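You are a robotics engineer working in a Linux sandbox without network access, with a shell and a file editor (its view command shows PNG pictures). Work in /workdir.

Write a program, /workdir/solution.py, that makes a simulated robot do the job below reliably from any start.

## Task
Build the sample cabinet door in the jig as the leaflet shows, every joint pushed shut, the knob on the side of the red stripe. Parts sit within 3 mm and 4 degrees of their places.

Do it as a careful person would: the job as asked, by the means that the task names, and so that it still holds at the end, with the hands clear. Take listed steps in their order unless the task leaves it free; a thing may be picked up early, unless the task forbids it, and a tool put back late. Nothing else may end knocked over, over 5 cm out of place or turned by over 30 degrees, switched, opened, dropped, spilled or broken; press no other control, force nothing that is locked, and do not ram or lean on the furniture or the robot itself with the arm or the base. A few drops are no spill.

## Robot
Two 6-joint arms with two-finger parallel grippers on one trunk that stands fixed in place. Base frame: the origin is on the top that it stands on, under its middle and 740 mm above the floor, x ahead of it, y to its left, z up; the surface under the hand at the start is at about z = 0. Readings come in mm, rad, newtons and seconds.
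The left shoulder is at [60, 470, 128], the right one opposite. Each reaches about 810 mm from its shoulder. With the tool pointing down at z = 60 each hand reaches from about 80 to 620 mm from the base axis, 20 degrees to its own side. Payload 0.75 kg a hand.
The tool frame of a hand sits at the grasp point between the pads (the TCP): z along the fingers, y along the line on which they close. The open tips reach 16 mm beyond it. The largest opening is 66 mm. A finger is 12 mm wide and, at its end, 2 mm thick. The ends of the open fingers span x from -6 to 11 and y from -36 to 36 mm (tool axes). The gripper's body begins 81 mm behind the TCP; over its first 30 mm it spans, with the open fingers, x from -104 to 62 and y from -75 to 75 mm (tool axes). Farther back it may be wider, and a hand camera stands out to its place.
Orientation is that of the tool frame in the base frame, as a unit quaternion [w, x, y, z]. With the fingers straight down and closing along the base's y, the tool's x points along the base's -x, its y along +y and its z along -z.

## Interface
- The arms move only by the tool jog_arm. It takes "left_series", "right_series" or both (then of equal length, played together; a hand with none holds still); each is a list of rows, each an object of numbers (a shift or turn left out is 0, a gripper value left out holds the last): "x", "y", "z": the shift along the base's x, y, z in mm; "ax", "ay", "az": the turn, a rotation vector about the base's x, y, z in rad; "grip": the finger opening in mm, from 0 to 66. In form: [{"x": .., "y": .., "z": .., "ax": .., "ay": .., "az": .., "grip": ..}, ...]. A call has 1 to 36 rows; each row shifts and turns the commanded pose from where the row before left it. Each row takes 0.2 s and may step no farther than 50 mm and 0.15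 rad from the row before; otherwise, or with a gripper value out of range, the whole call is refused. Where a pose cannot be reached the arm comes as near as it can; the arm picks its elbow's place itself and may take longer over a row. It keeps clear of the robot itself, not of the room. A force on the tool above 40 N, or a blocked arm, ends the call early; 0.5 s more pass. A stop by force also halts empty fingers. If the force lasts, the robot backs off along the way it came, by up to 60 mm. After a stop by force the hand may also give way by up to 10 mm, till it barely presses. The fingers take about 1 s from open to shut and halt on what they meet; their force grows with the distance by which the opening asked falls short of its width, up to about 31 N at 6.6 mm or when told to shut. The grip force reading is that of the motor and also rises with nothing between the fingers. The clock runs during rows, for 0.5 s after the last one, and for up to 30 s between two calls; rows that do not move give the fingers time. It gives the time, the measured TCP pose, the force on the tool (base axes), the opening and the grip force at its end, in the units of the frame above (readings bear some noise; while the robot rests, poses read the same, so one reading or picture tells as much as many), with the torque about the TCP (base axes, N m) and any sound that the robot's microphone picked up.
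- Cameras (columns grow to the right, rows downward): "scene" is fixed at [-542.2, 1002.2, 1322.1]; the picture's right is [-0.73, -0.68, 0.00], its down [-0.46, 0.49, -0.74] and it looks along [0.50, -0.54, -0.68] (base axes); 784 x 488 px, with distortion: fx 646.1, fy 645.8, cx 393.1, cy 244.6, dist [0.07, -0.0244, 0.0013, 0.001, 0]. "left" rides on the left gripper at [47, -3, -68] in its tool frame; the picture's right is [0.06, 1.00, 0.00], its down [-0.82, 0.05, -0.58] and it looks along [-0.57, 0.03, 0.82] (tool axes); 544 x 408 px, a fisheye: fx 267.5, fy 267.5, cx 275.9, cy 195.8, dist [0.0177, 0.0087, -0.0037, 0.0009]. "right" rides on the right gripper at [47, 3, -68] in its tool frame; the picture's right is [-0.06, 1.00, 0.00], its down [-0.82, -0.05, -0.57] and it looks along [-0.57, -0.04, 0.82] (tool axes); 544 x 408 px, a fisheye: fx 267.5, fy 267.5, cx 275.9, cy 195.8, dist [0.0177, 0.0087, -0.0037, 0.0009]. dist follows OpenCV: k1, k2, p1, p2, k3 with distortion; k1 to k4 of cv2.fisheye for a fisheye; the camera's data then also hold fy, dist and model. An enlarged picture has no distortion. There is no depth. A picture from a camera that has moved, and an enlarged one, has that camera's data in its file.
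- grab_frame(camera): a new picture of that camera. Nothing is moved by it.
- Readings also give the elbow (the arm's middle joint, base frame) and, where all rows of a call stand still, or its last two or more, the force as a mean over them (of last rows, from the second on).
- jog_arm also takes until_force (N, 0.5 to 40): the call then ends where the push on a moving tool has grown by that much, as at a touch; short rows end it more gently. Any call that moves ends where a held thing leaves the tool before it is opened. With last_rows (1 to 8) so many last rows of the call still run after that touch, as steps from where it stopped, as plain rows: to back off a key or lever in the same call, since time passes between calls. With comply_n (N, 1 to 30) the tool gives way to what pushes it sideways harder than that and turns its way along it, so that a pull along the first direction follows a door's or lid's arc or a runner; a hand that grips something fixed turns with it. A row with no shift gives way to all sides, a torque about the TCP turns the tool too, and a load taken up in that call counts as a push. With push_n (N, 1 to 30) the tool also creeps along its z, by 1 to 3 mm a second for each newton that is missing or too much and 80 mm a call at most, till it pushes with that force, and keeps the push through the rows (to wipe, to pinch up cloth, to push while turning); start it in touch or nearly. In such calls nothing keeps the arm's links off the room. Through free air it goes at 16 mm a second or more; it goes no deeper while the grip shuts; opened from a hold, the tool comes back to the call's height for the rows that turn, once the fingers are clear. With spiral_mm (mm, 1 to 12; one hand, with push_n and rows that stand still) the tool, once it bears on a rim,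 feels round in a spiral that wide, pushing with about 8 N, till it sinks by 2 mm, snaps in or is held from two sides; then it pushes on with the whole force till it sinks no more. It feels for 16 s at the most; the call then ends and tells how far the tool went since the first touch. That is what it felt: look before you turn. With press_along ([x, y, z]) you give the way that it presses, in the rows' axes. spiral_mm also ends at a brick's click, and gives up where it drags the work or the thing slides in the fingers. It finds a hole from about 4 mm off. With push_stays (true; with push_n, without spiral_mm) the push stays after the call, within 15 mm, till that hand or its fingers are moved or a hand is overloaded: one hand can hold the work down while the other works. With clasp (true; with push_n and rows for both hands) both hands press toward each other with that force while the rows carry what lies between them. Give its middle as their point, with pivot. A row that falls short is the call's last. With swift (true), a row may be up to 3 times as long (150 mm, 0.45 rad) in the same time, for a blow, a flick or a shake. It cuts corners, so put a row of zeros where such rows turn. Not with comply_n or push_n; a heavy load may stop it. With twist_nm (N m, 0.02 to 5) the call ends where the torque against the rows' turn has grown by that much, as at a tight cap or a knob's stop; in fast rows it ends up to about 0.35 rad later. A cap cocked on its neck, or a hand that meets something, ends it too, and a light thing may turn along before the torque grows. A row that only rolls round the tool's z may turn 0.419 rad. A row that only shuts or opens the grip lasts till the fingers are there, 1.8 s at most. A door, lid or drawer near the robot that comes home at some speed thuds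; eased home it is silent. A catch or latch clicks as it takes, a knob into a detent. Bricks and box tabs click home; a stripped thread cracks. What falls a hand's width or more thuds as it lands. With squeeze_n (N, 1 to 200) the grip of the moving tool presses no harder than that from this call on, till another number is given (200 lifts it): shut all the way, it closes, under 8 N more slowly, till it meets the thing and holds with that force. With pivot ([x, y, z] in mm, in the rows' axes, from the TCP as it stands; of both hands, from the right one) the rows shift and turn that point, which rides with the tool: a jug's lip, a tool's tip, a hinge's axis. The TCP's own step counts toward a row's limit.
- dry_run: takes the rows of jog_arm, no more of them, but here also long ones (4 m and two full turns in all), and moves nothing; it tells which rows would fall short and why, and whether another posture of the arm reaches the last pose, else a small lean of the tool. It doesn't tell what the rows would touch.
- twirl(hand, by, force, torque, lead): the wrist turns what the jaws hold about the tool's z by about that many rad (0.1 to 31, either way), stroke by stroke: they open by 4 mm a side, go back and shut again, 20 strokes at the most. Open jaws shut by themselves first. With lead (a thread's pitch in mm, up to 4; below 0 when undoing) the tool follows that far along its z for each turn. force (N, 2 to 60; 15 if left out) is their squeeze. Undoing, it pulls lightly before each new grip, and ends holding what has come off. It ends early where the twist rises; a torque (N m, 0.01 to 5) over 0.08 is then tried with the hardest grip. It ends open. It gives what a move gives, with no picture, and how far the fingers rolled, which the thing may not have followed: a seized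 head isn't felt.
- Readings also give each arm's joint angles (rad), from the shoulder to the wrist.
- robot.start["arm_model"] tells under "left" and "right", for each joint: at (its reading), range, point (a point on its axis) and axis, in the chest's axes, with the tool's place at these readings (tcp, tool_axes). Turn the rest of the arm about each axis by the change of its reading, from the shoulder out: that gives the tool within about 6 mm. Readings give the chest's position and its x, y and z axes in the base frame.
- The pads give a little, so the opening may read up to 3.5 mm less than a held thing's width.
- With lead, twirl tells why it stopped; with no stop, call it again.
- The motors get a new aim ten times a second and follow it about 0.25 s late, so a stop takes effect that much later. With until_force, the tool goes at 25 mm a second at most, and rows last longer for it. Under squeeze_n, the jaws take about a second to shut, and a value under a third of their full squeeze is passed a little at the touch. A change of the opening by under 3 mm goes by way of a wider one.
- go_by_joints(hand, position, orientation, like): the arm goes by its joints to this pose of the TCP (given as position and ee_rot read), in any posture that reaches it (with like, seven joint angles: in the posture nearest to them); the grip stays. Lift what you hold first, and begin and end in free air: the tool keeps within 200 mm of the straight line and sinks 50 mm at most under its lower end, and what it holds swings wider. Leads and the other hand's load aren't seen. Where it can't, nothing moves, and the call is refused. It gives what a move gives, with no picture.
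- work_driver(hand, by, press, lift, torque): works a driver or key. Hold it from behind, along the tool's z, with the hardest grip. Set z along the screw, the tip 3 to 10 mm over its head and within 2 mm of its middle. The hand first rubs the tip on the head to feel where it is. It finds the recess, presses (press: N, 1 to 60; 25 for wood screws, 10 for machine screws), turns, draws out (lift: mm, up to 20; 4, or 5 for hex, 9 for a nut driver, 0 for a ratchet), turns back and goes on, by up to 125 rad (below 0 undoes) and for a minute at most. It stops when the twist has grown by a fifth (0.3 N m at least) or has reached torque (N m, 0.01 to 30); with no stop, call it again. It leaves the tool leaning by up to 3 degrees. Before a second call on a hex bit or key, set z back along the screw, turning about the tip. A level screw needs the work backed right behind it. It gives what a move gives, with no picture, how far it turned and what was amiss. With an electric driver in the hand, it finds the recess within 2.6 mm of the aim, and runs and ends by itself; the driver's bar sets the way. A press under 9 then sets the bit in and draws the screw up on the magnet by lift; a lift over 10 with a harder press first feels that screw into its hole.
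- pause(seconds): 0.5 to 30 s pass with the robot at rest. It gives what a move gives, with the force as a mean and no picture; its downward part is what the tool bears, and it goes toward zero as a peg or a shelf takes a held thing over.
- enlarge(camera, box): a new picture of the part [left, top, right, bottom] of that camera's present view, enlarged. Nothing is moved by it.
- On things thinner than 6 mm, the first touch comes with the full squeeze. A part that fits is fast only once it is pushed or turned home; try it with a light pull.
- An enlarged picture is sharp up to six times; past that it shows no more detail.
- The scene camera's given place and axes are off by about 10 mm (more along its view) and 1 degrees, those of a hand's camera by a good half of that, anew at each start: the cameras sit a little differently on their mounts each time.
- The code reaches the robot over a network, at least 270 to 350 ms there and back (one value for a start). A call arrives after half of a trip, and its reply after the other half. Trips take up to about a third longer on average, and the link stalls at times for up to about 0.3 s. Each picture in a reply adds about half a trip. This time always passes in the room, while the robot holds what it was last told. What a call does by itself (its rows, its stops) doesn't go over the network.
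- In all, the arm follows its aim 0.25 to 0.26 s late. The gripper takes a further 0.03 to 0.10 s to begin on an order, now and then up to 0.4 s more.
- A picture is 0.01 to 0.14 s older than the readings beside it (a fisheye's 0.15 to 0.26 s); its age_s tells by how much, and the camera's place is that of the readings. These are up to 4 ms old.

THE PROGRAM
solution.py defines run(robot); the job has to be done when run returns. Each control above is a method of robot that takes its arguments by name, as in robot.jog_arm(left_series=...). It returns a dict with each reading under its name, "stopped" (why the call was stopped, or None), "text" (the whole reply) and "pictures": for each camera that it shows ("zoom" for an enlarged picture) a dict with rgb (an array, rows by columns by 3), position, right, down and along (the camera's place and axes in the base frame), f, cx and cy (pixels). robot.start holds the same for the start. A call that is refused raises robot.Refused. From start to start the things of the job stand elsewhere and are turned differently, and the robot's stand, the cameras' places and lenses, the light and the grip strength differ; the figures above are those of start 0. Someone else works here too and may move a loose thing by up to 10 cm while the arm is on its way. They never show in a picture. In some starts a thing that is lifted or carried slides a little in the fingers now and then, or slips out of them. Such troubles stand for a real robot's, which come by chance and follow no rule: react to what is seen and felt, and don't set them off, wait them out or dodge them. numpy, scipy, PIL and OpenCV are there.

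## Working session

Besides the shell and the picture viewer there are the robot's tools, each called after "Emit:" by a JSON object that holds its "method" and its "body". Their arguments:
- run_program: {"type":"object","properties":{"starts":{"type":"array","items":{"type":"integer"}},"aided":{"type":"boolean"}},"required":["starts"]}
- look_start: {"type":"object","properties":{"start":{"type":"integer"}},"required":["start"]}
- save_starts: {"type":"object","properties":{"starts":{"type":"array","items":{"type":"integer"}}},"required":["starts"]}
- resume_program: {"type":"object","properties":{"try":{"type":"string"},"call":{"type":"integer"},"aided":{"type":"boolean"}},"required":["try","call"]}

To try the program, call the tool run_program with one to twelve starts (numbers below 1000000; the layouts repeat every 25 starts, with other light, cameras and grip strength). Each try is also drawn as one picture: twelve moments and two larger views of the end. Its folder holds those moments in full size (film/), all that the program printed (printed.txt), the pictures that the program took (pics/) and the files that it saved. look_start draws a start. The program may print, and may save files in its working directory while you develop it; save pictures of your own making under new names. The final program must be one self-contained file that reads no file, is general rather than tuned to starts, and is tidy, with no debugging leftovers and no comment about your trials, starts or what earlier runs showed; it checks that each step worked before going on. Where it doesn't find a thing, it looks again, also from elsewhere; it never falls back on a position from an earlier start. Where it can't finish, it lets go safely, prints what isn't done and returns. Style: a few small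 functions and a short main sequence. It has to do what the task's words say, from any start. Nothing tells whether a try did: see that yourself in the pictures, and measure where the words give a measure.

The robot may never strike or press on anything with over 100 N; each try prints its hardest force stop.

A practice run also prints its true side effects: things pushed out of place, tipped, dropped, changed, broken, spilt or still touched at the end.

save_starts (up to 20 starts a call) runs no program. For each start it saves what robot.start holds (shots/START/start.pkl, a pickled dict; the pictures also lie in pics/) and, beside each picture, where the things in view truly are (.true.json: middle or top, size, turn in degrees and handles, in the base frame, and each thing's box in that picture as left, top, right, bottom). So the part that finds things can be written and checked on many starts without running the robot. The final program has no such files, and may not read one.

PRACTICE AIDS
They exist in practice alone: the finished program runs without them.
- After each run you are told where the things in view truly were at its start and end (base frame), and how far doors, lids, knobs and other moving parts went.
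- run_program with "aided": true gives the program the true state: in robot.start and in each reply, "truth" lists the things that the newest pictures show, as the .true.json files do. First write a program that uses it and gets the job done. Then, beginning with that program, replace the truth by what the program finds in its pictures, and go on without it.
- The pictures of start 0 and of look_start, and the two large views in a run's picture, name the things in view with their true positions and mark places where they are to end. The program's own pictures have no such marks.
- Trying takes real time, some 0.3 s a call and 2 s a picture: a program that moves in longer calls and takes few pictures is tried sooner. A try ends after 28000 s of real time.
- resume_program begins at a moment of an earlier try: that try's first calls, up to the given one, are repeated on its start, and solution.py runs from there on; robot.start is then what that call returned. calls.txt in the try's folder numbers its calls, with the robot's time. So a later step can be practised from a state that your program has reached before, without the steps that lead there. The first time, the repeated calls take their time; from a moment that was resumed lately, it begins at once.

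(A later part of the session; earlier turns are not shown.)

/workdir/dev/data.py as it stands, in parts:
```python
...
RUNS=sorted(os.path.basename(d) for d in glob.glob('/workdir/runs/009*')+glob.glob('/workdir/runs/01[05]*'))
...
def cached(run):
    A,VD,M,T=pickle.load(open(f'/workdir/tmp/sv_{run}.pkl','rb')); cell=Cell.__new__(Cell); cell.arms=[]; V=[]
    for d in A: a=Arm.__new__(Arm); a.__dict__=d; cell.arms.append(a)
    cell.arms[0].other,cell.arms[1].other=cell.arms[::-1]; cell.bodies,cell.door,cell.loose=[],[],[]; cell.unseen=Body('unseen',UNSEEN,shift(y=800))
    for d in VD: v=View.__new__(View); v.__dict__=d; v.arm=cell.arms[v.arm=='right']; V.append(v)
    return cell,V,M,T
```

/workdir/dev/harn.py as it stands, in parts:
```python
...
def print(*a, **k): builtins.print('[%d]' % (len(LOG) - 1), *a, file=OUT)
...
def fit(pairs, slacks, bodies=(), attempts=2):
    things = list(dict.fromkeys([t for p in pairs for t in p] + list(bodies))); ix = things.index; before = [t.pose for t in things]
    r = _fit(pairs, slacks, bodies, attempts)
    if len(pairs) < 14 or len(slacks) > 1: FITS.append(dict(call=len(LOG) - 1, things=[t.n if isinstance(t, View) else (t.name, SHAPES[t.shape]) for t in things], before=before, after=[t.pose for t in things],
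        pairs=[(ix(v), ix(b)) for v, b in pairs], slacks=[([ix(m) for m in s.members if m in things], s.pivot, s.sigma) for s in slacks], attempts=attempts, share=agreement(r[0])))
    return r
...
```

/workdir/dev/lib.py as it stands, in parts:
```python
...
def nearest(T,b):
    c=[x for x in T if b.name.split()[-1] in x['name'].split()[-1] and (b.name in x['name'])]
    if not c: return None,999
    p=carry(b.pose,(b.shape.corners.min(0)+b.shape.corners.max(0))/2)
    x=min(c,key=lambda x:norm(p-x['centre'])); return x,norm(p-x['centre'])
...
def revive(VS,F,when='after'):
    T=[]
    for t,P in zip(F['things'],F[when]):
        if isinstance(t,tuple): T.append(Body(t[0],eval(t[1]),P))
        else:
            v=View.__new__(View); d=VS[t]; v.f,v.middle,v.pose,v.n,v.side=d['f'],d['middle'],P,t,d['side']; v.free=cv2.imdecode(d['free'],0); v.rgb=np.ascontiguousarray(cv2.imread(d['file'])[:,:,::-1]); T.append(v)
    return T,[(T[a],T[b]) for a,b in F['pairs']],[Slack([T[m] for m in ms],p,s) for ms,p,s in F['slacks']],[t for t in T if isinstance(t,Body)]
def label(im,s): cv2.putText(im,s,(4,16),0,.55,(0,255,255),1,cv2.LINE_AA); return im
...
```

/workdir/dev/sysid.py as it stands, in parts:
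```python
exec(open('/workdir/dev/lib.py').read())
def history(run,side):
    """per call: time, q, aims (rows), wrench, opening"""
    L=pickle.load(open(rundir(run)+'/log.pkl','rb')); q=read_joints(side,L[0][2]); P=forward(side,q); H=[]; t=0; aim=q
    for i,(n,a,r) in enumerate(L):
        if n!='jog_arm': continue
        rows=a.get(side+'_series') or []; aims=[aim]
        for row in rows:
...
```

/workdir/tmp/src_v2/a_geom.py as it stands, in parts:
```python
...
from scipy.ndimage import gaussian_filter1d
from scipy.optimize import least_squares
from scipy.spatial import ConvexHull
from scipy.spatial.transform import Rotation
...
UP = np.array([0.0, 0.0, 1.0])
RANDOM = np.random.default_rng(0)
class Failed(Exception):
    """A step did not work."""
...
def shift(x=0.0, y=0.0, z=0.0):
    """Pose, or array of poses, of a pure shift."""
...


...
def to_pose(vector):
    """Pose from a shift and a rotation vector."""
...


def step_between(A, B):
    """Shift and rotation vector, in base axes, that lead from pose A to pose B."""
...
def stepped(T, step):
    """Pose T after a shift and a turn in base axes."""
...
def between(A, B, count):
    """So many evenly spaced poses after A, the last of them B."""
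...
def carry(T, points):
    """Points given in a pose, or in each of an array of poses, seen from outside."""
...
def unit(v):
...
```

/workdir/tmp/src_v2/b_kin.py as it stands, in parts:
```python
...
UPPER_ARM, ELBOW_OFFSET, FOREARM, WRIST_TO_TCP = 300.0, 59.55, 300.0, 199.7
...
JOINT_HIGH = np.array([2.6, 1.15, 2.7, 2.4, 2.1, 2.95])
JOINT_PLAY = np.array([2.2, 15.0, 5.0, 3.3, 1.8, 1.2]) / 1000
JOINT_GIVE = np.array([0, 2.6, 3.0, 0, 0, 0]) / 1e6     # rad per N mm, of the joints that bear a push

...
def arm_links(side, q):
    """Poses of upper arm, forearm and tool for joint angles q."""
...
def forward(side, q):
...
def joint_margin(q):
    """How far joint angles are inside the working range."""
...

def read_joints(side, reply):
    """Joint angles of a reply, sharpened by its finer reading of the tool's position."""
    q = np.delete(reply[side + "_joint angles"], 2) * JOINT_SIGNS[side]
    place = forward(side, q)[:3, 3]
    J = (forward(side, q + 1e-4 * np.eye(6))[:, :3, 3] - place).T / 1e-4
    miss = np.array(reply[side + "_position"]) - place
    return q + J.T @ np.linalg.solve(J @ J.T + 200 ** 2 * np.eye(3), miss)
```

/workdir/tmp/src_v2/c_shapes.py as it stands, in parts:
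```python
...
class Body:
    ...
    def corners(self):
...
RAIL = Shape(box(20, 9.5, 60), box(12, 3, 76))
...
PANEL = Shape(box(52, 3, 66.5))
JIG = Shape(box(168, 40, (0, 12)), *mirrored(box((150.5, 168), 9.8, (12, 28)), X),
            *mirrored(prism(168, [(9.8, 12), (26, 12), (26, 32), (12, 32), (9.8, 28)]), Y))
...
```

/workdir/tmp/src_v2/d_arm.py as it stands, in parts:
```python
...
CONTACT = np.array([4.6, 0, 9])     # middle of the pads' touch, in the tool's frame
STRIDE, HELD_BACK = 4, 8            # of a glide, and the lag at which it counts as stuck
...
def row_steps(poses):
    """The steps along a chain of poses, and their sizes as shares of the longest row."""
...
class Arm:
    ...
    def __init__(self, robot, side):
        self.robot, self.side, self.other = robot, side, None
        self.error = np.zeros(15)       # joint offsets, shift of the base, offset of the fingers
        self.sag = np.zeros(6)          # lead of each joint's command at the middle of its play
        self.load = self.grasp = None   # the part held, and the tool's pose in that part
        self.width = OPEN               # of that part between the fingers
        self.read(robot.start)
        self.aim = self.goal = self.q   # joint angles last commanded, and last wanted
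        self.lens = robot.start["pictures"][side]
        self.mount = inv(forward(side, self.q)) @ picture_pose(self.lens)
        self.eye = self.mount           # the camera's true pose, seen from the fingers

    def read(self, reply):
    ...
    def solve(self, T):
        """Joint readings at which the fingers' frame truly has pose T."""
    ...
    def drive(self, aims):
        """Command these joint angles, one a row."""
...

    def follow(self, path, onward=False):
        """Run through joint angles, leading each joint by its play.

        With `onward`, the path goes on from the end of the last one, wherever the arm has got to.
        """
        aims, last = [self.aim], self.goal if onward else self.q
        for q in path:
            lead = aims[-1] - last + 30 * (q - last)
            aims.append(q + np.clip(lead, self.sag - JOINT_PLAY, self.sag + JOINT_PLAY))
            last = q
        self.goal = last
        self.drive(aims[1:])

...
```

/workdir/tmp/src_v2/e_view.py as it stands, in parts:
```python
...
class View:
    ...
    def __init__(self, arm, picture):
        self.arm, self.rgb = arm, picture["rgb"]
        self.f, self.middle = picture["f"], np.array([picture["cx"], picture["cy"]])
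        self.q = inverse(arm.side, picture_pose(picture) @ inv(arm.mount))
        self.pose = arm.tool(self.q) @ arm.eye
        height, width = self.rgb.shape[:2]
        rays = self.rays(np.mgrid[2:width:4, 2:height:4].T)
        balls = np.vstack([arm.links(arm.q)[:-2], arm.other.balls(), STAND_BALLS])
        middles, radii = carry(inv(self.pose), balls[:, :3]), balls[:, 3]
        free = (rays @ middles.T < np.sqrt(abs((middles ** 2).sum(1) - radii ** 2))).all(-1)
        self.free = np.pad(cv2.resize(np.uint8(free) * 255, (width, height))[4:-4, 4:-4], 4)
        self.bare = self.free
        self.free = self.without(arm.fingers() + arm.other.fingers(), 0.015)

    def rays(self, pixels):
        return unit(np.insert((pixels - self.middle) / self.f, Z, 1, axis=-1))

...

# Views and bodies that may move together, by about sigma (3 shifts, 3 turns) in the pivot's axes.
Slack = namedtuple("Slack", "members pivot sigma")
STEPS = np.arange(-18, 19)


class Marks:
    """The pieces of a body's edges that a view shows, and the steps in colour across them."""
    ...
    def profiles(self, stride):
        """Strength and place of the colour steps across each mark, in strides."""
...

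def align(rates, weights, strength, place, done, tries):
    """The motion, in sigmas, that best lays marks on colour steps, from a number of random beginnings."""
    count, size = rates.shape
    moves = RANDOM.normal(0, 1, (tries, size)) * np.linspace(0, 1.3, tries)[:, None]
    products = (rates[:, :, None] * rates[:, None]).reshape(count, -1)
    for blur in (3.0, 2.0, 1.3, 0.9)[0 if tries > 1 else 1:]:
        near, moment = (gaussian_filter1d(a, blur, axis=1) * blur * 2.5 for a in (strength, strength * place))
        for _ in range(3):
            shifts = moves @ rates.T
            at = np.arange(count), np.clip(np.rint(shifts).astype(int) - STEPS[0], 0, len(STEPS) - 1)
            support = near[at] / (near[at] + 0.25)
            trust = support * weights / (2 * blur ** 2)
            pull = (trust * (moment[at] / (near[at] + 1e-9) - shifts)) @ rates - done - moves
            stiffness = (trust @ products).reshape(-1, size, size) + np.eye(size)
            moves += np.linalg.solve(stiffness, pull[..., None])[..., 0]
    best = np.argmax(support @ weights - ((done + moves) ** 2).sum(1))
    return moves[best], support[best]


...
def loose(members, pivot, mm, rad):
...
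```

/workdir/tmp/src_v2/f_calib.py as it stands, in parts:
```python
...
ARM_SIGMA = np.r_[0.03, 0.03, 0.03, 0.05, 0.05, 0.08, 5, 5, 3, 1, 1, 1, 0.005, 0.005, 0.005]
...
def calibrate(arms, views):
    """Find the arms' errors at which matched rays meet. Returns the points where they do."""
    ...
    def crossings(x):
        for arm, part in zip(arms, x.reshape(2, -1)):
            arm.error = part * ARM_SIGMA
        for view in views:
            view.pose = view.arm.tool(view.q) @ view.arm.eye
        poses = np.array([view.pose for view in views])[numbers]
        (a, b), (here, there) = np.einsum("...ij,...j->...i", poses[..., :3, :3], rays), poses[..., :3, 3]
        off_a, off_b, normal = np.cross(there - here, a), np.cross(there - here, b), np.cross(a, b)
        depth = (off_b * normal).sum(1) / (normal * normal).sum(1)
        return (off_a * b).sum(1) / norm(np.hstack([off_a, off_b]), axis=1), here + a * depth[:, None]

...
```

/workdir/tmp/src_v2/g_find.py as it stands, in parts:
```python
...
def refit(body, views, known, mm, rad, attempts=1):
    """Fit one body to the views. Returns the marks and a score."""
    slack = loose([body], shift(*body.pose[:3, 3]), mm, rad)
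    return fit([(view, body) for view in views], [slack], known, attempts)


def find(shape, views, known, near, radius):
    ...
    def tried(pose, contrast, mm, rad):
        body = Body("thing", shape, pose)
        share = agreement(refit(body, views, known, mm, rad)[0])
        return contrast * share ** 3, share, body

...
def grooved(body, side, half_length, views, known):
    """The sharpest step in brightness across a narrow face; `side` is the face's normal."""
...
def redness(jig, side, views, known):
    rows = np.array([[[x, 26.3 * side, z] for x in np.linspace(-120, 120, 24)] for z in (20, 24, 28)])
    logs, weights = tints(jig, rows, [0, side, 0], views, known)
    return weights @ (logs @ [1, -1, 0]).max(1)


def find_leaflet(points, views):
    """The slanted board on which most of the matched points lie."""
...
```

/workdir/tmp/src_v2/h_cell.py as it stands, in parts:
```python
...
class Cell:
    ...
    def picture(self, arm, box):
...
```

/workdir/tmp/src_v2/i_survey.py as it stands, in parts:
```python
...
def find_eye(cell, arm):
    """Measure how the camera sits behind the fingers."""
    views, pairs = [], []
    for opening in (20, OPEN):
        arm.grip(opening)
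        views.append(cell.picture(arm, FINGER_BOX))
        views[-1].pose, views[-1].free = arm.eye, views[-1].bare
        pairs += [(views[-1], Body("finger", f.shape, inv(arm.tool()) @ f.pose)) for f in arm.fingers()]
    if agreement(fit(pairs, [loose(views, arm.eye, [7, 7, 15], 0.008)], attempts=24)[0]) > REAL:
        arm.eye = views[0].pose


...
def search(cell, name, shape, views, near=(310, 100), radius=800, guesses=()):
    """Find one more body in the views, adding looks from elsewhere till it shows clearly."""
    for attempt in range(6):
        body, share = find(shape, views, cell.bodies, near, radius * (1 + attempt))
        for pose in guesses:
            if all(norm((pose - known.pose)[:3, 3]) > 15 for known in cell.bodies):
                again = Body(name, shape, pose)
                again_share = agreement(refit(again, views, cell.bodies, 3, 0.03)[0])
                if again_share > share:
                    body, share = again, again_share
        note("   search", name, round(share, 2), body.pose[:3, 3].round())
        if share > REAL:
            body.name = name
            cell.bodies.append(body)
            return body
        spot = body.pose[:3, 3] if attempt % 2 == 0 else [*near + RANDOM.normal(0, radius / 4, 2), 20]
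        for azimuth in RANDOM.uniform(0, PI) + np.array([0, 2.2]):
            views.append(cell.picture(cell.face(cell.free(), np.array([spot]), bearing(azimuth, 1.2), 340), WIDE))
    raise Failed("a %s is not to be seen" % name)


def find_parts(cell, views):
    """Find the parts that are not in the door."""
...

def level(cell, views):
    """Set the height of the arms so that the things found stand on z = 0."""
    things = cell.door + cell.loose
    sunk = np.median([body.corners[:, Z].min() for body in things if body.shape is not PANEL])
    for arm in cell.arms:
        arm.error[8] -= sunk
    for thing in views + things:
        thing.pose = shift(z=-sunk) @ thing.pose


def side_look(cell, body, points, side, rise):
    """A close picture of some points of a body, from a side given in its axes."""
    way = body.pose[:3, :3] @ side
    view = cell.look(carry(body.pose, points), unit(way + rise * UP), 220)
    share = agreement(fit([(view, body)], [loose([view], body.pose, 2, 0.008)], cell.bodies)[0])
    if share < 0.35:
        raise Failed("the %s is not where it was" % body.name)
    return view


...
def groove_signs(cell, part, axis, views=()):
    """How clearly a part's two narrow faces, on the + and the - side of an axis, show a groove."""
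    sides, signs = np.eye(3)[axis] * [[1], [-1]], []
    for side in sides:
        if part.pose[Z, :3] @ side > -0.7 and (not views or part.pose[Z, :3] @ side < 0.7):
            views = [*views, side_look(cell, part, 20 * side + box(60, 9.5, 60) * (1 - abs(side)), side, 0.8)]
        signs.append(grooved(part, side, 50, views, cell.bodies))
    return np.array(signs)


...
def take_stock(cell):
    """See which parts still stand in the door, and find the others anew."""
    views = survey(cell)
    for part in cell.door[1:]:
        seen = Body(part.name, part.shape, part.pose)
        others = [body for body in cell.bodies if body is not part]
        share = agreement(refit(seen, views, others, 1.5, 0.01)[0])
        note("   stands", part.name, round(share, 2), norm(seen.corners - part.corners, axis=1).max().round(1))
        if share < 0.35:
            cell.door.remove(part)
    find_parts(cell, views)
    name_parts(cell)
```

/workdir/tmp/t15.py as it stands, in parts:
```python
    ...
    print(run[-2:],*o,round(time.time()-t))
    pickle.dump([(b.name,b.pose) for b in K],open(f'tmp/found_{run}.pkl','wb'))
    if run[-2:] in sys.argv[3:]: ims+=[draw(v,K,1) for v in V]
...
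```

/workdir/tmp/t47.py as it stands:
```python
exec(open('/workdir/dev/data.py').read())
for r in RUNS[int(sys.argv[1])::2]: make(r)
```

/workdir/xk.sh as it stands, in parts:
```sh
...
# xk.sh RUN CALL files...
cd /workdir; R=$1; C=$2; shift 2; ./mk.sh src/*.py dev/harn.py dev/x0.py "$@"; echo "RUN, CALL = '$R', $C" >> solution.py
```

```bash
cd /workdir && grep -l "400" tmp/t3[3-9].py tmp/t4*.py; for f in tmp/t4[0-3].py; do echo "## $f"; cat $f | cut -c1-260; done | head -90
```

```text
tmp/t37.py
tmp/t39.py
tmp/t49.py
## tmp/t40.py
exec(open('/workdir/dev/lib.py').read())
V=[]
for run in ('015_start9','015_start3'):
    VS,FS,L=load_fits(run)
    for F in FS:
        if len(F['slacks'])<3: continue
        names=[t[1] for t in F['things'] if isinstance(t,tuple)]
        T,P,S,B=revive(VS,F); part=S[-1].members[0]; door=[b for b in dict.fromkeys(b for v,b in P) if b is not part]
        if len(door)<3: continue
        jig=door[0]
        for s in S[:2]:
            fit([(v,b) for v in s.members for b in door[1:]],[loose(s.members,jig.pose@shift(z=50),2,0.012)],B,2)
            for v in s.members:
                v.free=v.without([b for b in B if b is not jig],0.003); v.pose=inv(jig.pose)@v.pose; V.append(v)
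pickle.dump([v.__dict__ for v in V],open('tmp/jigviews.pkl','wb')); print(len(V))
## tmp/t41.py
exec(open('/workdir/dev/lib.py').read())
V=[]
for d in pickle.load(open('tmp/jigviews.pkl','rb')): v=View.__new__(View); v.__dict__=d; V.append(v)
core=Shape(box(163,37,(0,6)),box(163,23,(0,25))).planes
def tomo(axis,us,zs,along):
    tot=np.zeros((len(zs),len(us))); cnt=tot+1e-3
    U,Zz=np.meshgrid(us,zs)
    for v in V:
        g=cv2.GaussianBlur(np.sqrt(v.rgb/255).astype(np.float32),(0,0),.7); gx,gy=cv2.Sobel(g,-1,1,0)/8,cv2.Sobel(g,-1,0,1)/8
        for a in along:
            P=np.stack([np.full_like(U,a),U,Zz] if axis==X else [U,np.full_like(U,a),Zz],-1); px=v.project(P); t=unit(v.project(P+np.eye(3)[axis])-px)
            w=(sample(v.free,px)==255)*~hidden(core,v.pose[:3,3],P.reshape(-1,3)).reshape(U.shape)
            m=norm(sample(gx,px)*t[...,1:]-sample(gy,px)*t[...,:1],axis=-1); tot+=w*np.minimum(m,.04); cnt+=w
    return tot/(cnt+5)
def show(M,us,zs,pts):
    k=.25; im=cv2.cvtColor(cv2.resize(np.uint8(np.clip(M/np.percentile(M,99.7),0,1)*255)[::-1],None,fx=4,fy=4,interpolation=cv2.INTER_CUBIC),cv2.COLOR_GRAY2BGR)
    for u,z in pts: cv2.drawMarker(im,(int((u-us[0])/k*4+2),int((zs[-1]-z)/k*4+2)),(0,0,255),cv2.MARKER_CROSS,9)
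    for u in range(int(us[0])//5*5,int(us[-1]),5): cv2.putText(im,str(u),(int((u-us[0])/k*4)-6,im.shape[0]-3),0,.4,(0,255,255))
    return im
zs=np.arange(-4,37,.25); us=np.arange(-46,46,.25); A=show(tomo(X,us,zs,np.linspace(-140,140,9)),us,zs,JIG.corners[:,1:])
ims=[]
for sg in (-1,1):
    us=np.arange(130,176,.25) if sg>0 else np.arange(-176,-130,.25); ims.append(show(tomo(Y,us,zs,[-35,-30,-23,-19,-15,15,19,23,30,35]),us,zs,JIG.corners[:,::2]))
cv2.imwrite('tmp/v.png',np.vstack([A,np.hstack(ims)]))
## tmp/t42.py
exec(open('/workdir/dev/lib.py').read())
V=[]
for d in pickle.load(open('tmp/jigviews.pkl','rb')): v=View.__new__(View); v.__dict__=d; V.append(v)
J=Shape(box(168,40,(0,12)),*mirrored(box((150.5,168),9.8,(12,28)),X),*mirrored(prism(168,[(9.8,12),(26,12),(26,32),(12,32),(9.8,28)]),Y))
B=[Body('j',J,np.eye(4)),Body('s',PLAIN_STILE,shift(z=32))]; c=[]
for v in V:
    for e in (-1,1):
        pts=box((140*e,170*e),40,(0,32)); px=v.project(pts); eye=v.pose[:3,3]
        if (px>0).all() and (px<v.rgb.shape[1::-1]).all() and sample(v.free,px).mean()>120: c.append((np.ptp(px,axis=0).max(),v,px,unit(eye-pts.mean(0))))
c.sort(key=lambda x:-x[0]); ims=[]; ways=[]
for s,v,px,w in c:
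    if all(w@u<.97 for u in ways) and len(ims)<12:
        ways.append(w); k=520/(s+16); lo=np.maximum((px.min(0)+px.max(0))/2-(s+16)/2,0)*k; x,y=lo.astype(int); v.free[:]=255; v.rgb=np.uint8(np.clip((v.rgb/255)**.6*300,0,255))
        for b in ([],B): ims.append(label(np.ascontiguousarray(draw(v,b,k,B)[y:y+520,x:x+520]),str(v.n)+str(w.round(1))))
mont(ims,4,None)
## tmp/t43.py
exec(open('/workdir/dev/lib.py').read())
cell,V,later,pts,T=rebuild(sys.argv[1]); print([a.error.round(3) for a in cell.arms])
tp=pts[(abs(pts[:,2])<15)]; c=np.linalg.lstsq(np.c_[tp[:,:2]-[300,0],np.ones(len(tp))],tp[:,2],rcond=None)[0]; print(len(tp),c*[57,57,1])
cell.bodies.append(find_leaflet(pts,V)); jig=search(cell,'jig',JIG,V); cell.door=[jig]; print(step_between(shift(310,-20)@turn(Z,PI/2),jig.pose)*[1,1,1,57,57,57]); find_parts(cell,V)
ims=[]
for b in (cell.loose[0],cell.loose[4]):
    c=[]
    for v in V:
        px=v.project(b.corners); n=v.shows(b.corners).mean()
        if n>.5: c.append((n,v,px))
    for n,v,px in c[:8]:
        s=np.ptp(px,axis=0).max()+30; k=380/s; x,y=(np.maximum((px.min(0)+px.max(0)-s)/2,0)*k).astype(int)
        ims.append(label(np.ascontiguousarray(draw(v,[b],k,cell.bodies)[y:y+380,x:x+380]),str(v.n)))
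mont(ims,4)
```

```bash
cd /workdir && cat tmp/t37.py tmp/t39.py | cut -c1-300
```

```text
exec(open('/workdir/dev/sysid.py').read())
ims=[]; PL=np.array([3,14.5,7.5,3.3,3.8,4])/1000
def sagm(side,q):
    J=jac(side,q); T=forward(side,q); lev=-J[2]/500; levw=-(J[2]-WRIST_TO_TCP*np.cross(J[3:].T,T[:3,2])[:,2])/500
    return ((lev-levw)*[0,-6,-6,-16,-8,0]+levw*[0,-24,-8,0,0,0])/1000
for run,side in (('015_start3','right'),('015_start9','right'),('015_start3','left')):
    H=history(run,side); s=np.zeros(6); R=[]
    for h in H:
        if len(h['aims'])==1: s=s*np.exp(-(h['t1']-h['t0'])/25)
        for d in np.diff(h['aims'],axis=0): s=np.clip(s+d,-PL,PL)
        if len(h['aims'])>1 and h['op']>60:
            C=forward(side,h['q1']+s+sagm(side,h['q1'])); A=forward(side,h['aims'][-1]); d=step_between(A,C)
            R.append(np.r_[h['i'],d[:3],A[:3,:3].T@d[3:]*1000,d[3:]*1000])
    R=np.array(R); ims+=[scatter([(R[:,0],R[:,k+j]) for j in range(3)],run+side+t,400) for k,t in ((1,' pos'),(4,' rot tool'),(7,' rot base'))]
mont(ims,3)
exec(open('/workdir/tmp/t38.py').read().split('def sim')[0])
def sim(H,P,side):
    tau=np.array([.1,.1,.13,.1,.15,.1]); s=np.zeros_like(P[:,0]); R=[]
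    for h in H:
        if 'lev' not in h:
            u,f,T=arm_links(side,h['q1']); w=T[:3,3]-WRIST_TO_TCP*T[:3,2]; r=unit(np.r_[(w-shoulder(side))[:2],0]); m=(w+T[:3,3])/2
            h['lev']=abs(np.array([0,(m-shoulder(side))@r,(m-f[:3,3])@r,0,0,0]))/400
        play=P[:,0]+P[:,1]*h['lev']; cr=P[:,2]
        ex=s-np.clip(s,-play,play); s2=(s-ex)*np.exp(-h['rest']/cr)+ex*np.exp(-h['rest']/tau); dq=s-s2; s=s2
        if h['n']:
            D=np.diff(h['aims'],axis=0)
            if len(D)>6: 
                for d in D[:-6]: s=np.clip(s+d,-play,play)
                D=D[-6:]
            for d in list(np.repeat(D/4,4,axis=0))+[0]*5:
                s=s+d; ins=np.clip(s,-play,play); m=(s-ins)*(1-np.exp(-0.05/tau))+ins*0.05/cr; s=s-m; dq=dq+m
        if h['small']: R.append(dq-(h['q1']-h['q0']))
    return np.array(R)*1000
a,b,c=grid(np.array([0,.2,.4,.6,.8,1,1.2,1.4,1.6,2,2.5,3]),np.array([0,.2,.4,.6,.8,1,1.2,1.4,1.6]),np.array([15,30,60,200.]))
P=np.stack([a[:,None]*JOINT_PLAY+1e-9,b[:,None]*JOINT_PLAY,c[:,None]*np.ones(6)],1); RR=[]
for run in ('015_start9','015_start3','015_start22'):
  for side in SIDES:
    H=prep(run,side); RR.append(sim(H,P,side))
R=np.vstack(RR); cost=np.mean(np.minimum(abs(R),8),0)
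for j in range(6):
    for k in cost[:,j].argsort()[:3 if j in(1,2) else 1]: print(j,round(a[k]*JOINT_PLAY[j]*1000,1),round(b[k]*JOINT_PLAY[j]*1000,1),c[k],cost[k,j].round(2))
    k=np.flatnonzero((a==1)&(b==0)&(c==30))[0]; print('   now',cost[k,j].round(2)); k=np.flatnonzero(b==0); k=k[cost[k,j].argmin()]; print('   const',round(a[k]*JOINT_PLAY[j]*1000,1),cost[k,j].round(2))
```

```bash
cd /workdir && sed -n 80,86p runs/015_start9/calls.txt | cut -c1-420; cat runs/015_start3/out.txt | sed 's/\[np.float64.*)\]//' | cut -c1-150 | sed -n 1,60p
```

```text
80 251.4 s jog_arm
81 252.5 s jog_arm
82 254.0 s jog_arm
83 255.4 s jog_arm
84 256.9 s jog_arm
85 258.4 s jog_arm
86 259.9 s jog_arm
[47]    search jig 0.63 [315. -24.  -0.]
[47]    search stile 0.69 [176.   4.  20.]
[47]    search stile 0.76 [ 436. -151.   21.]
[47]    search rail 0.68 [193. 188.   9.]
[47]    search rail 0.67 [397. 198.  11.]
[47]    search rail 0.67 [449.  96.  10.]
[47]    search panel 0.59 [ 185. -251.   71.]
[47]    search panel 0.58 [ 256. -306.   71.]
[47]    search rail holder 0.69 [332. 269.   0.]
[55] stiles [[[0.94, 0.05, -0.01, -0.02], [0.33, 0.33, 0.33, 0.33]], [[-0.08, -0.06, -0.05, -0.02], [0.33, 0.33, 0.33, 0.33]]]
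[68] rails [[0.13, 0.96], [0.75, 1.11], [0.1, 1.08]]
[68] CK advance 68
[68] put aside middle rail
[71]   sight middle rail 0.7 [-0.1 -0.1  1.   0.8  0.  -0.2]
[75]   sight middle rail 0.73 [-0.3 -0.2  0.7 -0.3 -0.2  0. ]
[85]   grip left 24 23.3 [-0.37 -0.06 -0.75  0.   -0.   -0.  ] [  0.   0. -70.] [0.   0.97 0.26]
[89]   sight middle rail 0.71 [-1.6  1.9 -1.4 -1.   0.6 -0.6]
[93]   sight middle rail 0.68 [-0.3 -0.5  0.8  0.   0.1  0.1]
[112]   grip right 19 18.2 [ 2.26 -3.54  0.01 -0.01 -0.    0.  ] [ 0.  0. 15.] [-0.5   0.   -0.87]
[121]   sight middle rail 0.69 [-1.1 -0.3 -1.4  0.6 -0.7  0.2]
[126]   sight middle rail 0.67 [ 0.1 -0.4 -0.7  0.1 -0.2 -0.2]
[137]   grip left 40 39.1 [ 1.78  0.47 -0.46  0.   -0.   -0.  ] [0. 0. 0.] [0. 1. 0.]
[157] CK advance 157
[160]   sight plain stile 0.7 [ 1.2 -0.3 -1.7 -0.4 -0.8  0.2]
[165]   sight plain stile 0.66 [ 0.2 -0.2  0.3 -0.2  0.1 -0.1]
[176]   grip right 19 18.8 [-0.14 -0.38  0.48  0.01 -0.    0.  ] [0. 0. 9.] [ 0.  0. -1.]
[178] CK plain stile 178
[190]   measure 0.66  [ 1.3 -1.9  4.8 -0.2 -0.4 -0.4] [ 1.1 -2.6 42.8 -0.1 -0.2 -0.5]
[200]   measure 0.69  [-3.   2.7  2.6 -0.3 -0.4  0.9] [-2.6  1.7 42.5 -0.4 -0.4  1.3]
[211]   measure 0.7  [ 3.1 -2.8  5.1 -0.3 -0.5 -0.7] [ 4.1 -4.3 46.9 -0.2 -0.6 -0.9]
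[222]   measure 0.7  [ 0.3 -1.   5.5 -0.3 -0.5  0.2] [ 0.7 -1.2 48.3 -0.5 -0.9  0.2]
[231]   lowered [ 3.  -0.2  1.2  0.2 -0.1  0.2] [ 7. 15.  8.]
[233]   pressed [ 2.9 -0.3  1.6  0.5  0.5  0.2] [-11. -19.  -3.]
[244]   measure 0.73  [ 2.1 -0.4  0.1  0.4 -0.   0. ] [ 2.1 -0.4  0.1  0.4 -0.   0. ]
[244] CK advance 244
[246]   sight end rail 0.72 [-0.5  0.1  0.3 -0.1 -0.  -0.2]
[250]   sight end rail 0.65 [-0.   0.3 -0.9  0.2  0.   0.1]
[261]   grip left 40 39.3 [-0.16 -0.76 -0.23  0.   -0.    0.  ] [0. 0. 0.] [ 0.    0.97 -0.26]
[265]   sight end rail 0.67 [ 2.3 -1.5  0.6 -0.   0.8  0.5]
[269]   sight end rail 0.69 [-0.8 -0.1 -0.4 -0.2 -1.1  0. ]
[294]   grip right 19 18.4 [ 1.88 -3.34  1.77 -0.01  0.    0.  ] [  0.   0. -15.] [0. 0. 1.]
[299] CK end rail 299
[309]   measure 0.68  [-0.4 -2.2  2.8 -1.  -0.   0.1] [ -1.5  -1.4 -32.   -0.8  -0.1  -0. ]
[321]   measure 0.63  [-0.5  2.4 -5.9  0.1  0.6 -0.2] [ -0.9   3.2 -39.    0.2   0.2  -0.2]
[331]   measure 0.71  [-0.5 -1.1  0.  -0.1 -0.2  0. ] [  1.    0.1 -35.9  -0.3   0.1   0.2]
[342]   lowered [ 0.3  1.6 -0.1 -0.7  0.3  0. ] [ 6.  4. 20.]
[344]   pressed [ 0.5  1.1 -0.1 -0.8  0.4  0. ] [-1. -1.  2.]
[355]   measure 0.69  [ 1.8  1.1 -0.4  0.5 -0.   0.2] [ 1.8  1.1 -0.4  0.5 -0.   0.2]
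[355] CK advance 355
[358]   sight end rail 0.67 [-0.9  0.4  0.2 -0.3  0.1 -0.5]
[362]   sight end rail 0.67 [-0.2  0.  -0.2  0.3  0.   0.6]
[375]   grip left 40 39.1 [ 0.72 -1.32 -1.2  -0.    0.    0.  ] [0. 0. 0.] [ 0.    0.71 -0.71]
[377] CK end rail 377
[389]   measure 0.56  [ 0.8  1.8  0.5  0.1 -0.9 -0.2] [ 1.3  3.1 37.   0.4 -1.  -0.3]
[400]   measure 0.47  [ 3.4 -0.6 -1.4 -0.3 -0.5  0.1] [ 3.7  0.  35.1 -0.4 -0.3  0.4]
[410]   measure 0.45  [-1.4  0.9  0.9  0.7 -0.  -0.5] [-1.3  1.7 36.8  0.7  0.1 -0.6]
[410]   measure 0.62  [-0.7 -0.2 12.3  0.5 -0.3 -0.3] [-0.6  0.5 48.1  0.5 -0.2 -0.4]
[419]   measure 0.62  [-1.3  1.6 -1.2 -0.4  0.1  0.5] [-2.   2.  36.2 -0.2  0.1  0.2]
[430]   lowered [ 0.2  1.6  2.   0.7 -0.3 -0.6] [-2. -1. 14.]
[432]   pressed [-0.4  1.1  1.8  1.5 -0.1 -2.1] [  3. -13.   6.]
```

```bash
cd /workdir && python - <<'E'
import re
def sub(f,a,b,n=1):
    s=open(f).read(); assert s.count(a)>=1,(f,a); open(f,'w').write(s.replace(a,b) if n==0 else s.replace(a,b,n))
# kinematics: play
sub('src/b_kin.py','''JOINT_PLAY = np.array([2.2, 15.0, 5.0, 3.3, 1.8, 1.2]) / 1000
''','''JOINT_PLAY = np.array([2, 3, 3, 3, 3, 3]) / 1e3          # rad, of joints that bear no weight
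LEVER_PLAY = np.array([0, 37, 15, 0, 0, 0]) / 1e6        # rad more for each mm that the hand is held out
''')
sub('src/b_kin.py','''def read_joints(''','''def joint_play(side, q):
    """How far each joint's command has to lead it to overcome its friction."""
    upper, fore, tool = arm_links(side, q)
    hand = carry(tool, -WRIST_TO_TCP / 2 * UP)
    levers = [np.cross(link[:3, Y], hand - link[:3, 3])[Z] for link in (upper, fore)]
    return JOINT_PLAY + LEVER_PLAY * np.abs([0, *levers, 0, 0, 0])


def read_joints(''')
s=open('src/d_arm.py').read()
a=s.index('    def follow(self'); 
s=s[:a]+'''    def leading(self, start, path):
        """The commands that take the joints from `start` through a path, ahead of it by their play."""
        aims, lead = [], self.aim - start
        for last, q in zip([start, *path], path):
            play = joint_play(self.side, q)
            lead = np.clip(lead + 30 * (q - last), -play, play)
            aims.append(q + lead)
        return aims

    def follow(self, path):
        """Run through joint angles in free air, and come to rest with no strain on the joints."""
        aims = self.leading(self.q, path)
        self.drive([*aims, aims[-1], path[-1]])
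        self.aim = self.q

    def sweep(self, waypoints):
        """Go through joint angles on straight legs that begin and end gently."""
        path = []
        for a, b in zip([self.q] + waypoints, waypoints):
            size = 8 * row_steps(forward(self.side, np.linspace(a, b, 9)))[1].max()
            t = np.linspace(0, 1, 3 + int(size / 0.68))[1:, None]
            path += list(a + (b - a) * t * t * (3 - 2 * t))
        self.follow(path)

    def slide(self, T, row=12.0):
        """Take the tool to pose T in a straight line, `row` mm a row."""
        step = step_between(self.tool(), T)
        path = self.solve(between(self.tool(), T, 1 + int(max(norm(step[:3]), 300 * norm(step[3:])) / row)))
        if joint_margin(path).min() < -0.2:
            raise Failed("the %s hand cannot reach that far" % self.side)
        self.follow(path)

    def reach(self, T):
        """Slide to pose T in free air, and correct what the soft joints fall short of it."""
        for _ in range(4):
            if norm(step_between(self.tool(), T) * [1, 1, 0.5, 100, 100, 100]) < 1.6:
                break
            self.slide(T)
        note("      reach", _, (step_between(self.tool(), T) * [1, 1, 1, 57, 57, 57]).round(1))

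    def glide(self, T, way, spot=CONTACT, blind=0):
        """Go along `way` to pose T in short strides, till there or stuck. Returns the distance left.

        A spot of the tool's frame is steered along a straight line, except over the last `blind` mm.
        """
        end, steer, q = carry(T, spot), np.zeros(3), self.q
        distance_left = (end - carry(self.tool(), spot)) @ way
        for ahead in np.linspace(distance_left, 0, 2 + int(max(distance_left, 0) / STRIDE))[1:]:
            last, q = q, self.solve(shift(*steer - ahead * way) @ T)
            self.drive(self.leading(last, np.linspace(last, q, 4)[1:]))
            miss = end - ahead * way - carry(self.tool(), spot)
            distance_left = miss @ way + ahead
            if miss @ way > HELD_BACK or (miss + steer) @ way > 1.5 * HELD_BACK:
                break
            steer += 0.5 * miss * (ahead > blind)
        return distance_left

    def press(self, newtons):
        """Bear down with about this force without drifting aside."""
        heights = forward(self.side, np.vstack([self.q, self.q + 1e-4 * np.eye(6)]))[:, Z, 3]
        levers = (heights[0] - heights[1:]) / 1e-4
        lead = (np.sign(levers) * joint_play(self.side, self.q) + newtons * levers * JOINT_GIVE) * (JOINT_GIVE > 0)
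        self.drive([*np.linspace(self.aim, self.q + lead, 5)[1:], self.q + lead])

    def ease(self):
        """Take all strain off the arm where it stands."""
        self.drive(np.linspace(self.aim, self.q, 3)[1:])
'''
s=s.replace("        self.sag = np.zeros(6)          # lead of each joint's command at the middle of its play\n","")
s=s.replace("        self.aim = self.goal = self.q   # joint angles last commanded, and last wanted\n","        self.aim = self.q               # joint angles commanded\n")
s=s.replace("self.aim = self.goal = self.q","self.aim = self.q")
open('src/d_arm.py','w').write(s)

s=open('src/e_view.py').read()
s=s.replace('''# Views and bodies that may move together, by about sigma (3 shifts, 3 turns) in the pivot's axes.
Slack = namedtuple("Slack", "members pivot sigma")
STEPS = np.arange(-18, 19)
''','''STEPS = np.arange(-18, 19)
STAGES = ((1, 40), (0.3, 40), (0.1, 1), (0, 1))     # share of the slack that is searched, and beginnings
''')
s=s.replace('''        self.pose = arm.tool(self.q) @ arm.eye
        height''','''        self.locate()
        height''').replace('''    def rays(self, pixels):''','''    def locate(self):
        self.pose = self.arm.tool(self.q) @ self.arm.eye

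    def rays(self, pixels):''')
a=s.index('def align(')
s=s[:a]+'''class Slack:
    """Views and bodies that may move together, by about so many mm and rad in a pivot's axes."""

    def __init__(self, members, pivot, mm, rad):
        self.members, self.pivot = members, pivot
        self.sigma = np.r_[np.broadcast_to(mm, 3), np.broadcast_to(rad, 3)]

    def rates(self, marks):
        sign = (marks.body in self.members) - (marks.view in self.members)
        return marks.rates(self.pivot) * self.sigma * sign if sign else np.zeros((len(marks.points), 6))

    def give(self, move):
        motion = self.pivot @ to_pose(move * self.sigma) @ inv(self.pivot)
        for member in self.members:
            member.pose = motion @ member.pose


def align(rates, weights, strength, place, done, tries):
    """The motion, in sigmas, that best lays marks on colour steps, from a number of random beginnings."""
    count, size = rates.shape
    moves = RANDOM.normal(0, 1, (tries, size)) * np.linspace(0, 1.3, tries)[:, None]
    for blur in (3.0, 2.0, 1.3, 0.9)[0 if tries > 1 else 1:]:
        near, moment = (gaussian_filter1d(a, blur, axis=1) * blur * 2.5 for a in (strength, strength * place))
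        for _ in range(3):
            shifts = moves @ rates.T
            at = np.arange(count), np.clip(np.rint(shifts).astype(int) - STEPS[0], 0, len(STEPS) - 1)
            support = near[at] / (near[at] + 0.25)
            trust = support * weights / (2 * blur ** 2)
            pull = (trust * (moment[at] / (near[at] + 1e-9) - shifts)) @ rates - done - moves
            stiffness = np.array([rates.T * row @ rates for row in trust]) + np.eye(size)
            moves += np.linalg.solve(stiffness, pull[..., None])[..., 0]
    best = np.argmax(support @ weights - ((done + moves) ** 2).sum(1))
    return moves[best], support[best]


def converge(pairs, slacks, bodies, stages=STAGES, stray=0.0):
    """Coarse to fine, move the slacks till the edges match. Returns the marks and a score."""
    def give(move):
        for slack, part in zip(slacks, np.split(move, np.cumsum([len(s.sigma) for s in slacks]))):
            slack.give(part)
        return move

    done = give(np.concatenate([RANDOM.normal(0, stray, len(s.sigma)) * (s.sigma > 0) for s in slacks]))
    for share, tries in stages:
        found = [Marks(view, body, np.vstack([b.planes for b in {body, *bodies}])) for view, body in pairs]
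        found = [marks for marks in found if len(marks.points) > 3]
        if not found:
            return [], -np.inf
        columns = []
        for marks in found:
            rates = np.hstack([slack.rates(marks) for slack in slacks])
            stride = np.clip(share * np.percentile(norm(rates, axis=1), 80) / 7, 1, 5)
            columns.append((rates / stride, marks.weights, *marks.profiles(stride)))
        move, support = align(*map(np.concatenate, zip(*columns)), done, tries)
        done = done + give(move)
    for marks, part in zip(found, np.split(support, np.cumsum([len(m.points) for m in found]))):
        marks.support = part
    return found, sum((m.support - 0.3) @ m.weights for m in found) - done @ done


def fit(pairs, slacks, bodies=(), attempts=2):
    """Move the slacks so that in each (view, body) pair the body's edges lie on the picture's.

    `bodies` may hide edges. Returns the marks, each with the support that it found.
    """
    members = list({member for slack in slacks for member in slack.members})
    before, results = [member.pose for member in members], []
    for attempt in range(attempts):
        found, score = converge(pairs, slacks, bodies, stray=min(attempt, 0.8))
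        results.append((found, score, [member.pose for member in members]))
        for member, pose in zip(members, before):
            member.pose = pose
    found, _, poses = max(results, key=lambda result: result[1])
    for member, pose in zip(members, poses):
        member.pose = pose
    return found


def agreement(found):
    """Share of the marks that lie on an edge of their picture."""
    return sum(m.support @ m.weights for m in found) / (sum(m.weights.sum() for m in found) + 3)
'''
open('src/e_view.py','w').write(s)

sub('src/f_calib.py','''            view.pose = view.arm.tool(view.q) @ view.arm.eye
''','''            view.locate()
''')
open('src/f_calib.py','a').write('''

class ArmSlack:
    """The errors of an arm, which move all of its views."""

    def __init__(self, arm, views):
        self.arm, self.sigma = arm, ARM_SIGMA / 2
        self.members = [view for view in views if view.arm is arm]
        poses, steps = [view.pose for view in self.members], []
        for move in np.eye(len(self.sigma)) / 1000:
            self.give(move)
            steps.append([step_between(pose, view.pose) * 1000 for pose, view in zip(poses, self.members)])
            self.give(-move)
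        self.steps = dict(zip(self.members, np.moveaxis(steps, 0, -1)))

    def rates(self, marks):
        steps = self.steps.get(marks.view, np.zeros((6, len(self.sigma))))
        return -marks.rates(shift(*marks.view.pose[:3, 3])) @ steps

    def give(self, move):
        self.arm.error = self.arm.error + move * self.sigma
        for view in self.members:
            view.locate()


def polish(arms, views, bodies):
    """Refine the arms' errors on the edges of known bodies, of which those on the table lie flat."""
    slacks = [ArmSlack(arm, views) for arm in arms]
    sunk = np.median([body.corners[:, Z].min() for body in bodies if body.shape is not PANEL])
    for slack in slacks:
        slack.give(-sunk * np.eye(len(slack.sigma))[6 + Z] / slack.sigma)
    for body in bodies:
        body.pose = shift(z=-sunk) @ body.pose
        up = body.pose[:3, :3] @ np.rint(body.pose[Z, :3])
        flat = body.shape is not PANEL and up[Z] > 0.998 and abs(body.corners[:, Z].min()) < 7
        if flat:
            body.pose = stepped(body.pose, np.r_[0, 0, 0, np.cross(unit(up), UP)])
            body.pose = shift(z=-body.corners[:, Z].min()) @ body.pose
        free = np.array([1, 1, not flat]), np.array([not flat, not flat, 1])
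        slacks.append(Slack([body], shift(*body.pose[:3, 3]), 4 * free[0], 0.015 * free[1]))
    return converge(list(itertools.product(views, bodies)), slacks, bodies, [(share, 1) for share in (2, 2, 1, 1, 0, 0, 0)])[0]
''')
s=open('src/g_find.py').read()
s=s.replace('''    """Fit one body to the views. Returns the marks and a score."""
    slack = loose([body], shift(*body.pose[:3, 3]), mm, rad)
    return fit([(view, body) for view in views], [slack], known, attempts)''','''    """Fit one body to the views. Returns how well it agrees with them."""
    slack = Slack([body], shift(*body.pose[:3, 3]), mm, rad)
    return agreement(fit([(view, body) for view in views], [slack], known, attempts))''')
s=s.replace("share = agreement(refit(body, views, known, mm, rad)[0])","share = refit(body, views, known, mm, rad)").replace("26.3 * side","26 * side")
open('src/g_find.py','w').write(s)
s=open('src/i_survey.py').read()
s=s.replace("agreement(fit(pairs, [loose(views, arm.eye, [7, 7, 15], 0.008)], attempts=24)[0])","agreement(fit(pairs, [Slack(views, arm.eye, [7, 7, 15], 0.008)], attempts=24))")
s=s.replace("agreement(refit(again, views, cell.bodies, 3, 0.03)[0])","refit(again, views, cell.bodies, 3, 0.03)")
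s=s.replace("agreement(refit(seen, views, others, 1.5, 0.01)[0])","refit(seen, views, others, 1.5, 0.01)")
s=s.replace("agreement(fit([(view, body)], [loose([view], body.pose, 2, 0.008)], cell.bodies)[0])","agreement(fit([(view, body)], [Slack([view], body.pose, 2, 0.008)], cell.bodies))")
a=s.index('def level('); b=s.index('def side_look(')
s=s[:a]+s[b:]
s=s.replace("    level(cell, views)\n","    polish(cell.arms, views, cell.door + cell.loose)\n").replace("26.3 * side","26 * side")
s=s.replace("signs.append(grooved(part, side, 50, views, cell.bodies))","signs.append(grooved(part, side, 140 if axis == Z else 50, views, cell.bodies))")
open('src/i_survey.py','w').write(s)
sub('src/a_geom.py','from scipy.optimize import least_squares\n','')
sub('dev/lib.py',"[Slack([T[m] for m in ms],p,s) for","[Slack([T[m] for m in ms],p,s[:3],s[3:]) for")
sub('dev/harn.py',"share=agreement(r[0])","share=agreement(r)")
E
cat > tmp/t50.py <<'E'
exec(open('/workdir/dev/data.py').read())
note=lambda *a:0
def errs(cell,T):
    E=[]
    for b in cell.loose:
        x,d=nearest(T,b)
        if x and b.shape in(RAIL,PANEL) or x and x['name']=='plain stile': E.append(b.pose[:3,3]-x['centre'])
    E=np.array(E); m=np.median(E,0); return 'z %4.1f zs %.1f xy %s xys %.1f'%(m[2],np.sort(abs(E[:,2]-m[2]))[-1],m[:2].round(),np.sort(norm(E[:,:2]-m[:2],axis=1))[-1])
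for run in RUNS[int(sys.argv[1])::2]:
    cell,V,M,T=cached(run); matches=lambda v:M; t=time.time()
    try:
        cell.bodies.append(find_leaflet(calibrate(cell.arms,V),V)); jig=search(cell,'jig',JIG,V); cell.door=[jig]; find_parts(cell,V)
    except Exception as e: print(run,repr(e)); continue
    pickle.dump(([a.error for a in cell.arms],[(b.name,b.pose) for b in cell.bodies]),open(f'tmp/found_{run}.pkl','wb'))
    o=errs(cell,T); t1=time.time(); f=polish(cell.arms,V,cell.door+cell.loose)
    print(run[9:].ljust(3),o,'|',errs(cell,T),'%.2f'%agreement(f),np.round([agreement([m for m in f if m.body is b]) for b in cell.door+cell.loose],2),round(t1-t),round(time.time()-t1),flush=True)
E
export OMP_NUM_THREADS=1; (python tmp/t50.py 0 > tmp/o1 2>&1 & python tmp/t50.py 1 > tmp/o2 2>&1; wait); cat tmp/o1 tmp/o2
```

```text
50  z -0.9 zs 1.0 xy [-10.  -6.] xys 5.1 | z -0.2 zs 1.5 xy [-10.  -6.] xys 4.9 0.70 [0.68 0.69 0.74 0.74 0.73 0.72 0.61 0.58] 11 1
52  z -0.4 zs 2.0 xy [ 6. -1.] xys 22.0 | z -0.5 zs 1.9 xy [ 5. -1.] xys 21.0 0.68 [0.65 0.77 0.73 0.72 0.72 0.67 0.55 0.56] 9 1
009_start54 AttributeError("'NoneType' object has no attribute 'jog_arm'")
56  z -1.6 zs 1.0 xy [-5. -3.] xys 3.0 | z -0.5 zs 2.0 xy [-5. -3.] xys 2.5 0.70 [0.67 0.75 0.73 0.71 0.75 0.68 0.63 0.63] 10 1
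58  z -1.1 zs 2.1 xy [-3.  1.] xys 4.2 | z -0.2 zs 4.1 xy [-3.  1.] xys 3.2 0.68 [0.66 0.71 0.7  0.7  0.67 0.67 0.56 0.62] 9 1
009_start60 AttributeError("'NoneType' object has no attribute 'jog_arm'")
62  z  0.5 zs 3.1 xy [-6.  2.] xys 5.3 | z -0.9 zs 2.3 xy [-7.  1.] xys 5.4 0.64 [0.59 0.78 0.69 0.71 0.66 0.67 0.6  0.57] 11 1
64  z -0.3 zs 3.0 xy [6. 4.] xys 16.0 | z -0.5 zs 3.5 xy [5. 4.] xys 11.6 0.67 [0.65 0.71 0.67 0.73 0.65 0.64 0.61 0.61] 10 2
68  z -1.5 zs 2.0 xy [-5. -4.] xys 24.3 | z -0.2 zs 1.4 xy [-5. -4.] xys 21.6 0.70 [0.67 0.73 0.71 0.73 0.74 0.7  0.6  0.53] 10 2
70  z -0.3 zs 5.3 xy [-11. -15.] xys 22.1 | z -0.2 zs 6.2 xy [-10. -15.] xys 21.3 0.69 [0.68 0.72 0.74 0.71 0.65 0.67 0.59 0.59] 10 2
010_start72 AttributeError("'NoneType' object has no attribute 'jog_arm'")
010_start74 AttributeError("'NoneType' object has no attribute 'jog_arm'")
22  z -2.3 zs 1.1 xy [-4. -0.] xys 1.4 | z -0.5 zs 1.1 xy [-4.  0.] xys 1.2 0.70 [0.68 0.74 0.73 0.71 0.7  0.69 0.64 0.65] 15 3
9   z -1.0 zs 1.0 xy [1. 0.] xys 2.4 | z -0.5 zs 0.9 xy [2. 0.] xys 1.4 0.70 [0.69 0.77 0.75 0.74 0.7  0.69 0.66 0.62] 14 3
51  z  1.4 zs 1.9 xy [4. 8.] xys 6.7 | z -0.5 zs 1.2 xy [4. 7.] xys 6.1 0.70 [0.67 0.73 0.74 0.71 0.72 0.73 0.57 0.55] 9 2
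53  z  0.2 zs 1.3 xy [ 2. -4.] xys 6.1 | z -0.5 zs 1.0 xy [ 2. -4.] xys 2.7 0.66 [0.62 0.7  0.67 0.69 0.71 0.67 0.56 0.54] 10 1
55  z  0.7 zs 1.1 xy [7. 2.] xys 4.8 | z -0.2 zs 3.4 xy [7. 2.] xys 6.0 0.71 [0.69 0.7  0.75 0.75 0.71 0.7  0.59 0.5 ] 9 1
57  z -0.3 zs 0.7 xy [-6. -5.] xys 10.0 | z -0.5 zs 1.3 xy [-6. -6.] xys 9.4 0.72 [0.69 0.76 0.76 0.73 0.73 0.7  0.61 0.59] 9 1
59  z -0.7 zs 0.8 xy [ 0. -0.] xys 1.3 | z -0.5 zs 1.8 xy [0. 0.] xys 2.1 0.68 [0.65 0.76 0.72 0.74 0.71 0.68 0.61 0.6 ] 9 1
009_start61 AttributeError("'NoneType' object has no attribute 'jog_arm'")
63  z  2.1 zs 3.1 xy [ 2. -3.] xys 6.9 | z -0.5 zs 4.7 xy [ 2. -5.] xys 5.6 0.70 [0.68 0.75 0.7  0.75 0.7  0.69 0.56 0.46] 10 2
010_start66 AttributeError("'NoneType' object has no attribute 'jog_arm'")
010_start69 AttributeError("'NoneType' object has no attribute 'jog_arm'")
71  z -1.3 zs 2.7 xy [-9. -5.] xys 7.0 | z -0.2 zs 8.7 xy [-8. -4.] xys 6.6 0.68 [0.67 0.76 0.71 0.7  0.68 0.67 0.56 0.52] 11 2
010_start73 AttributeError("'NoneType' object has no attribute 'jog_arm'")
13  z  0.2 zs 1.5 xy [-0. -2.] xys 4.2 | z -0.5 zs 1.9 xy [ 0. -1.] xys 4.2 0.69 [0.66 0.77 0.72 0.74 0.71 0.69 0.63 0.61] 15 3
3   z -0.2 zs 1.5 xy [ 4. -2.] xys 2.1 | z -0.5 zs 1.3 xy [ 4. -2.] xys 1.7 0.67 [0.65 0.71 0.77 0.71 0.68 0.68 0.6  0.57] 18 3
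```

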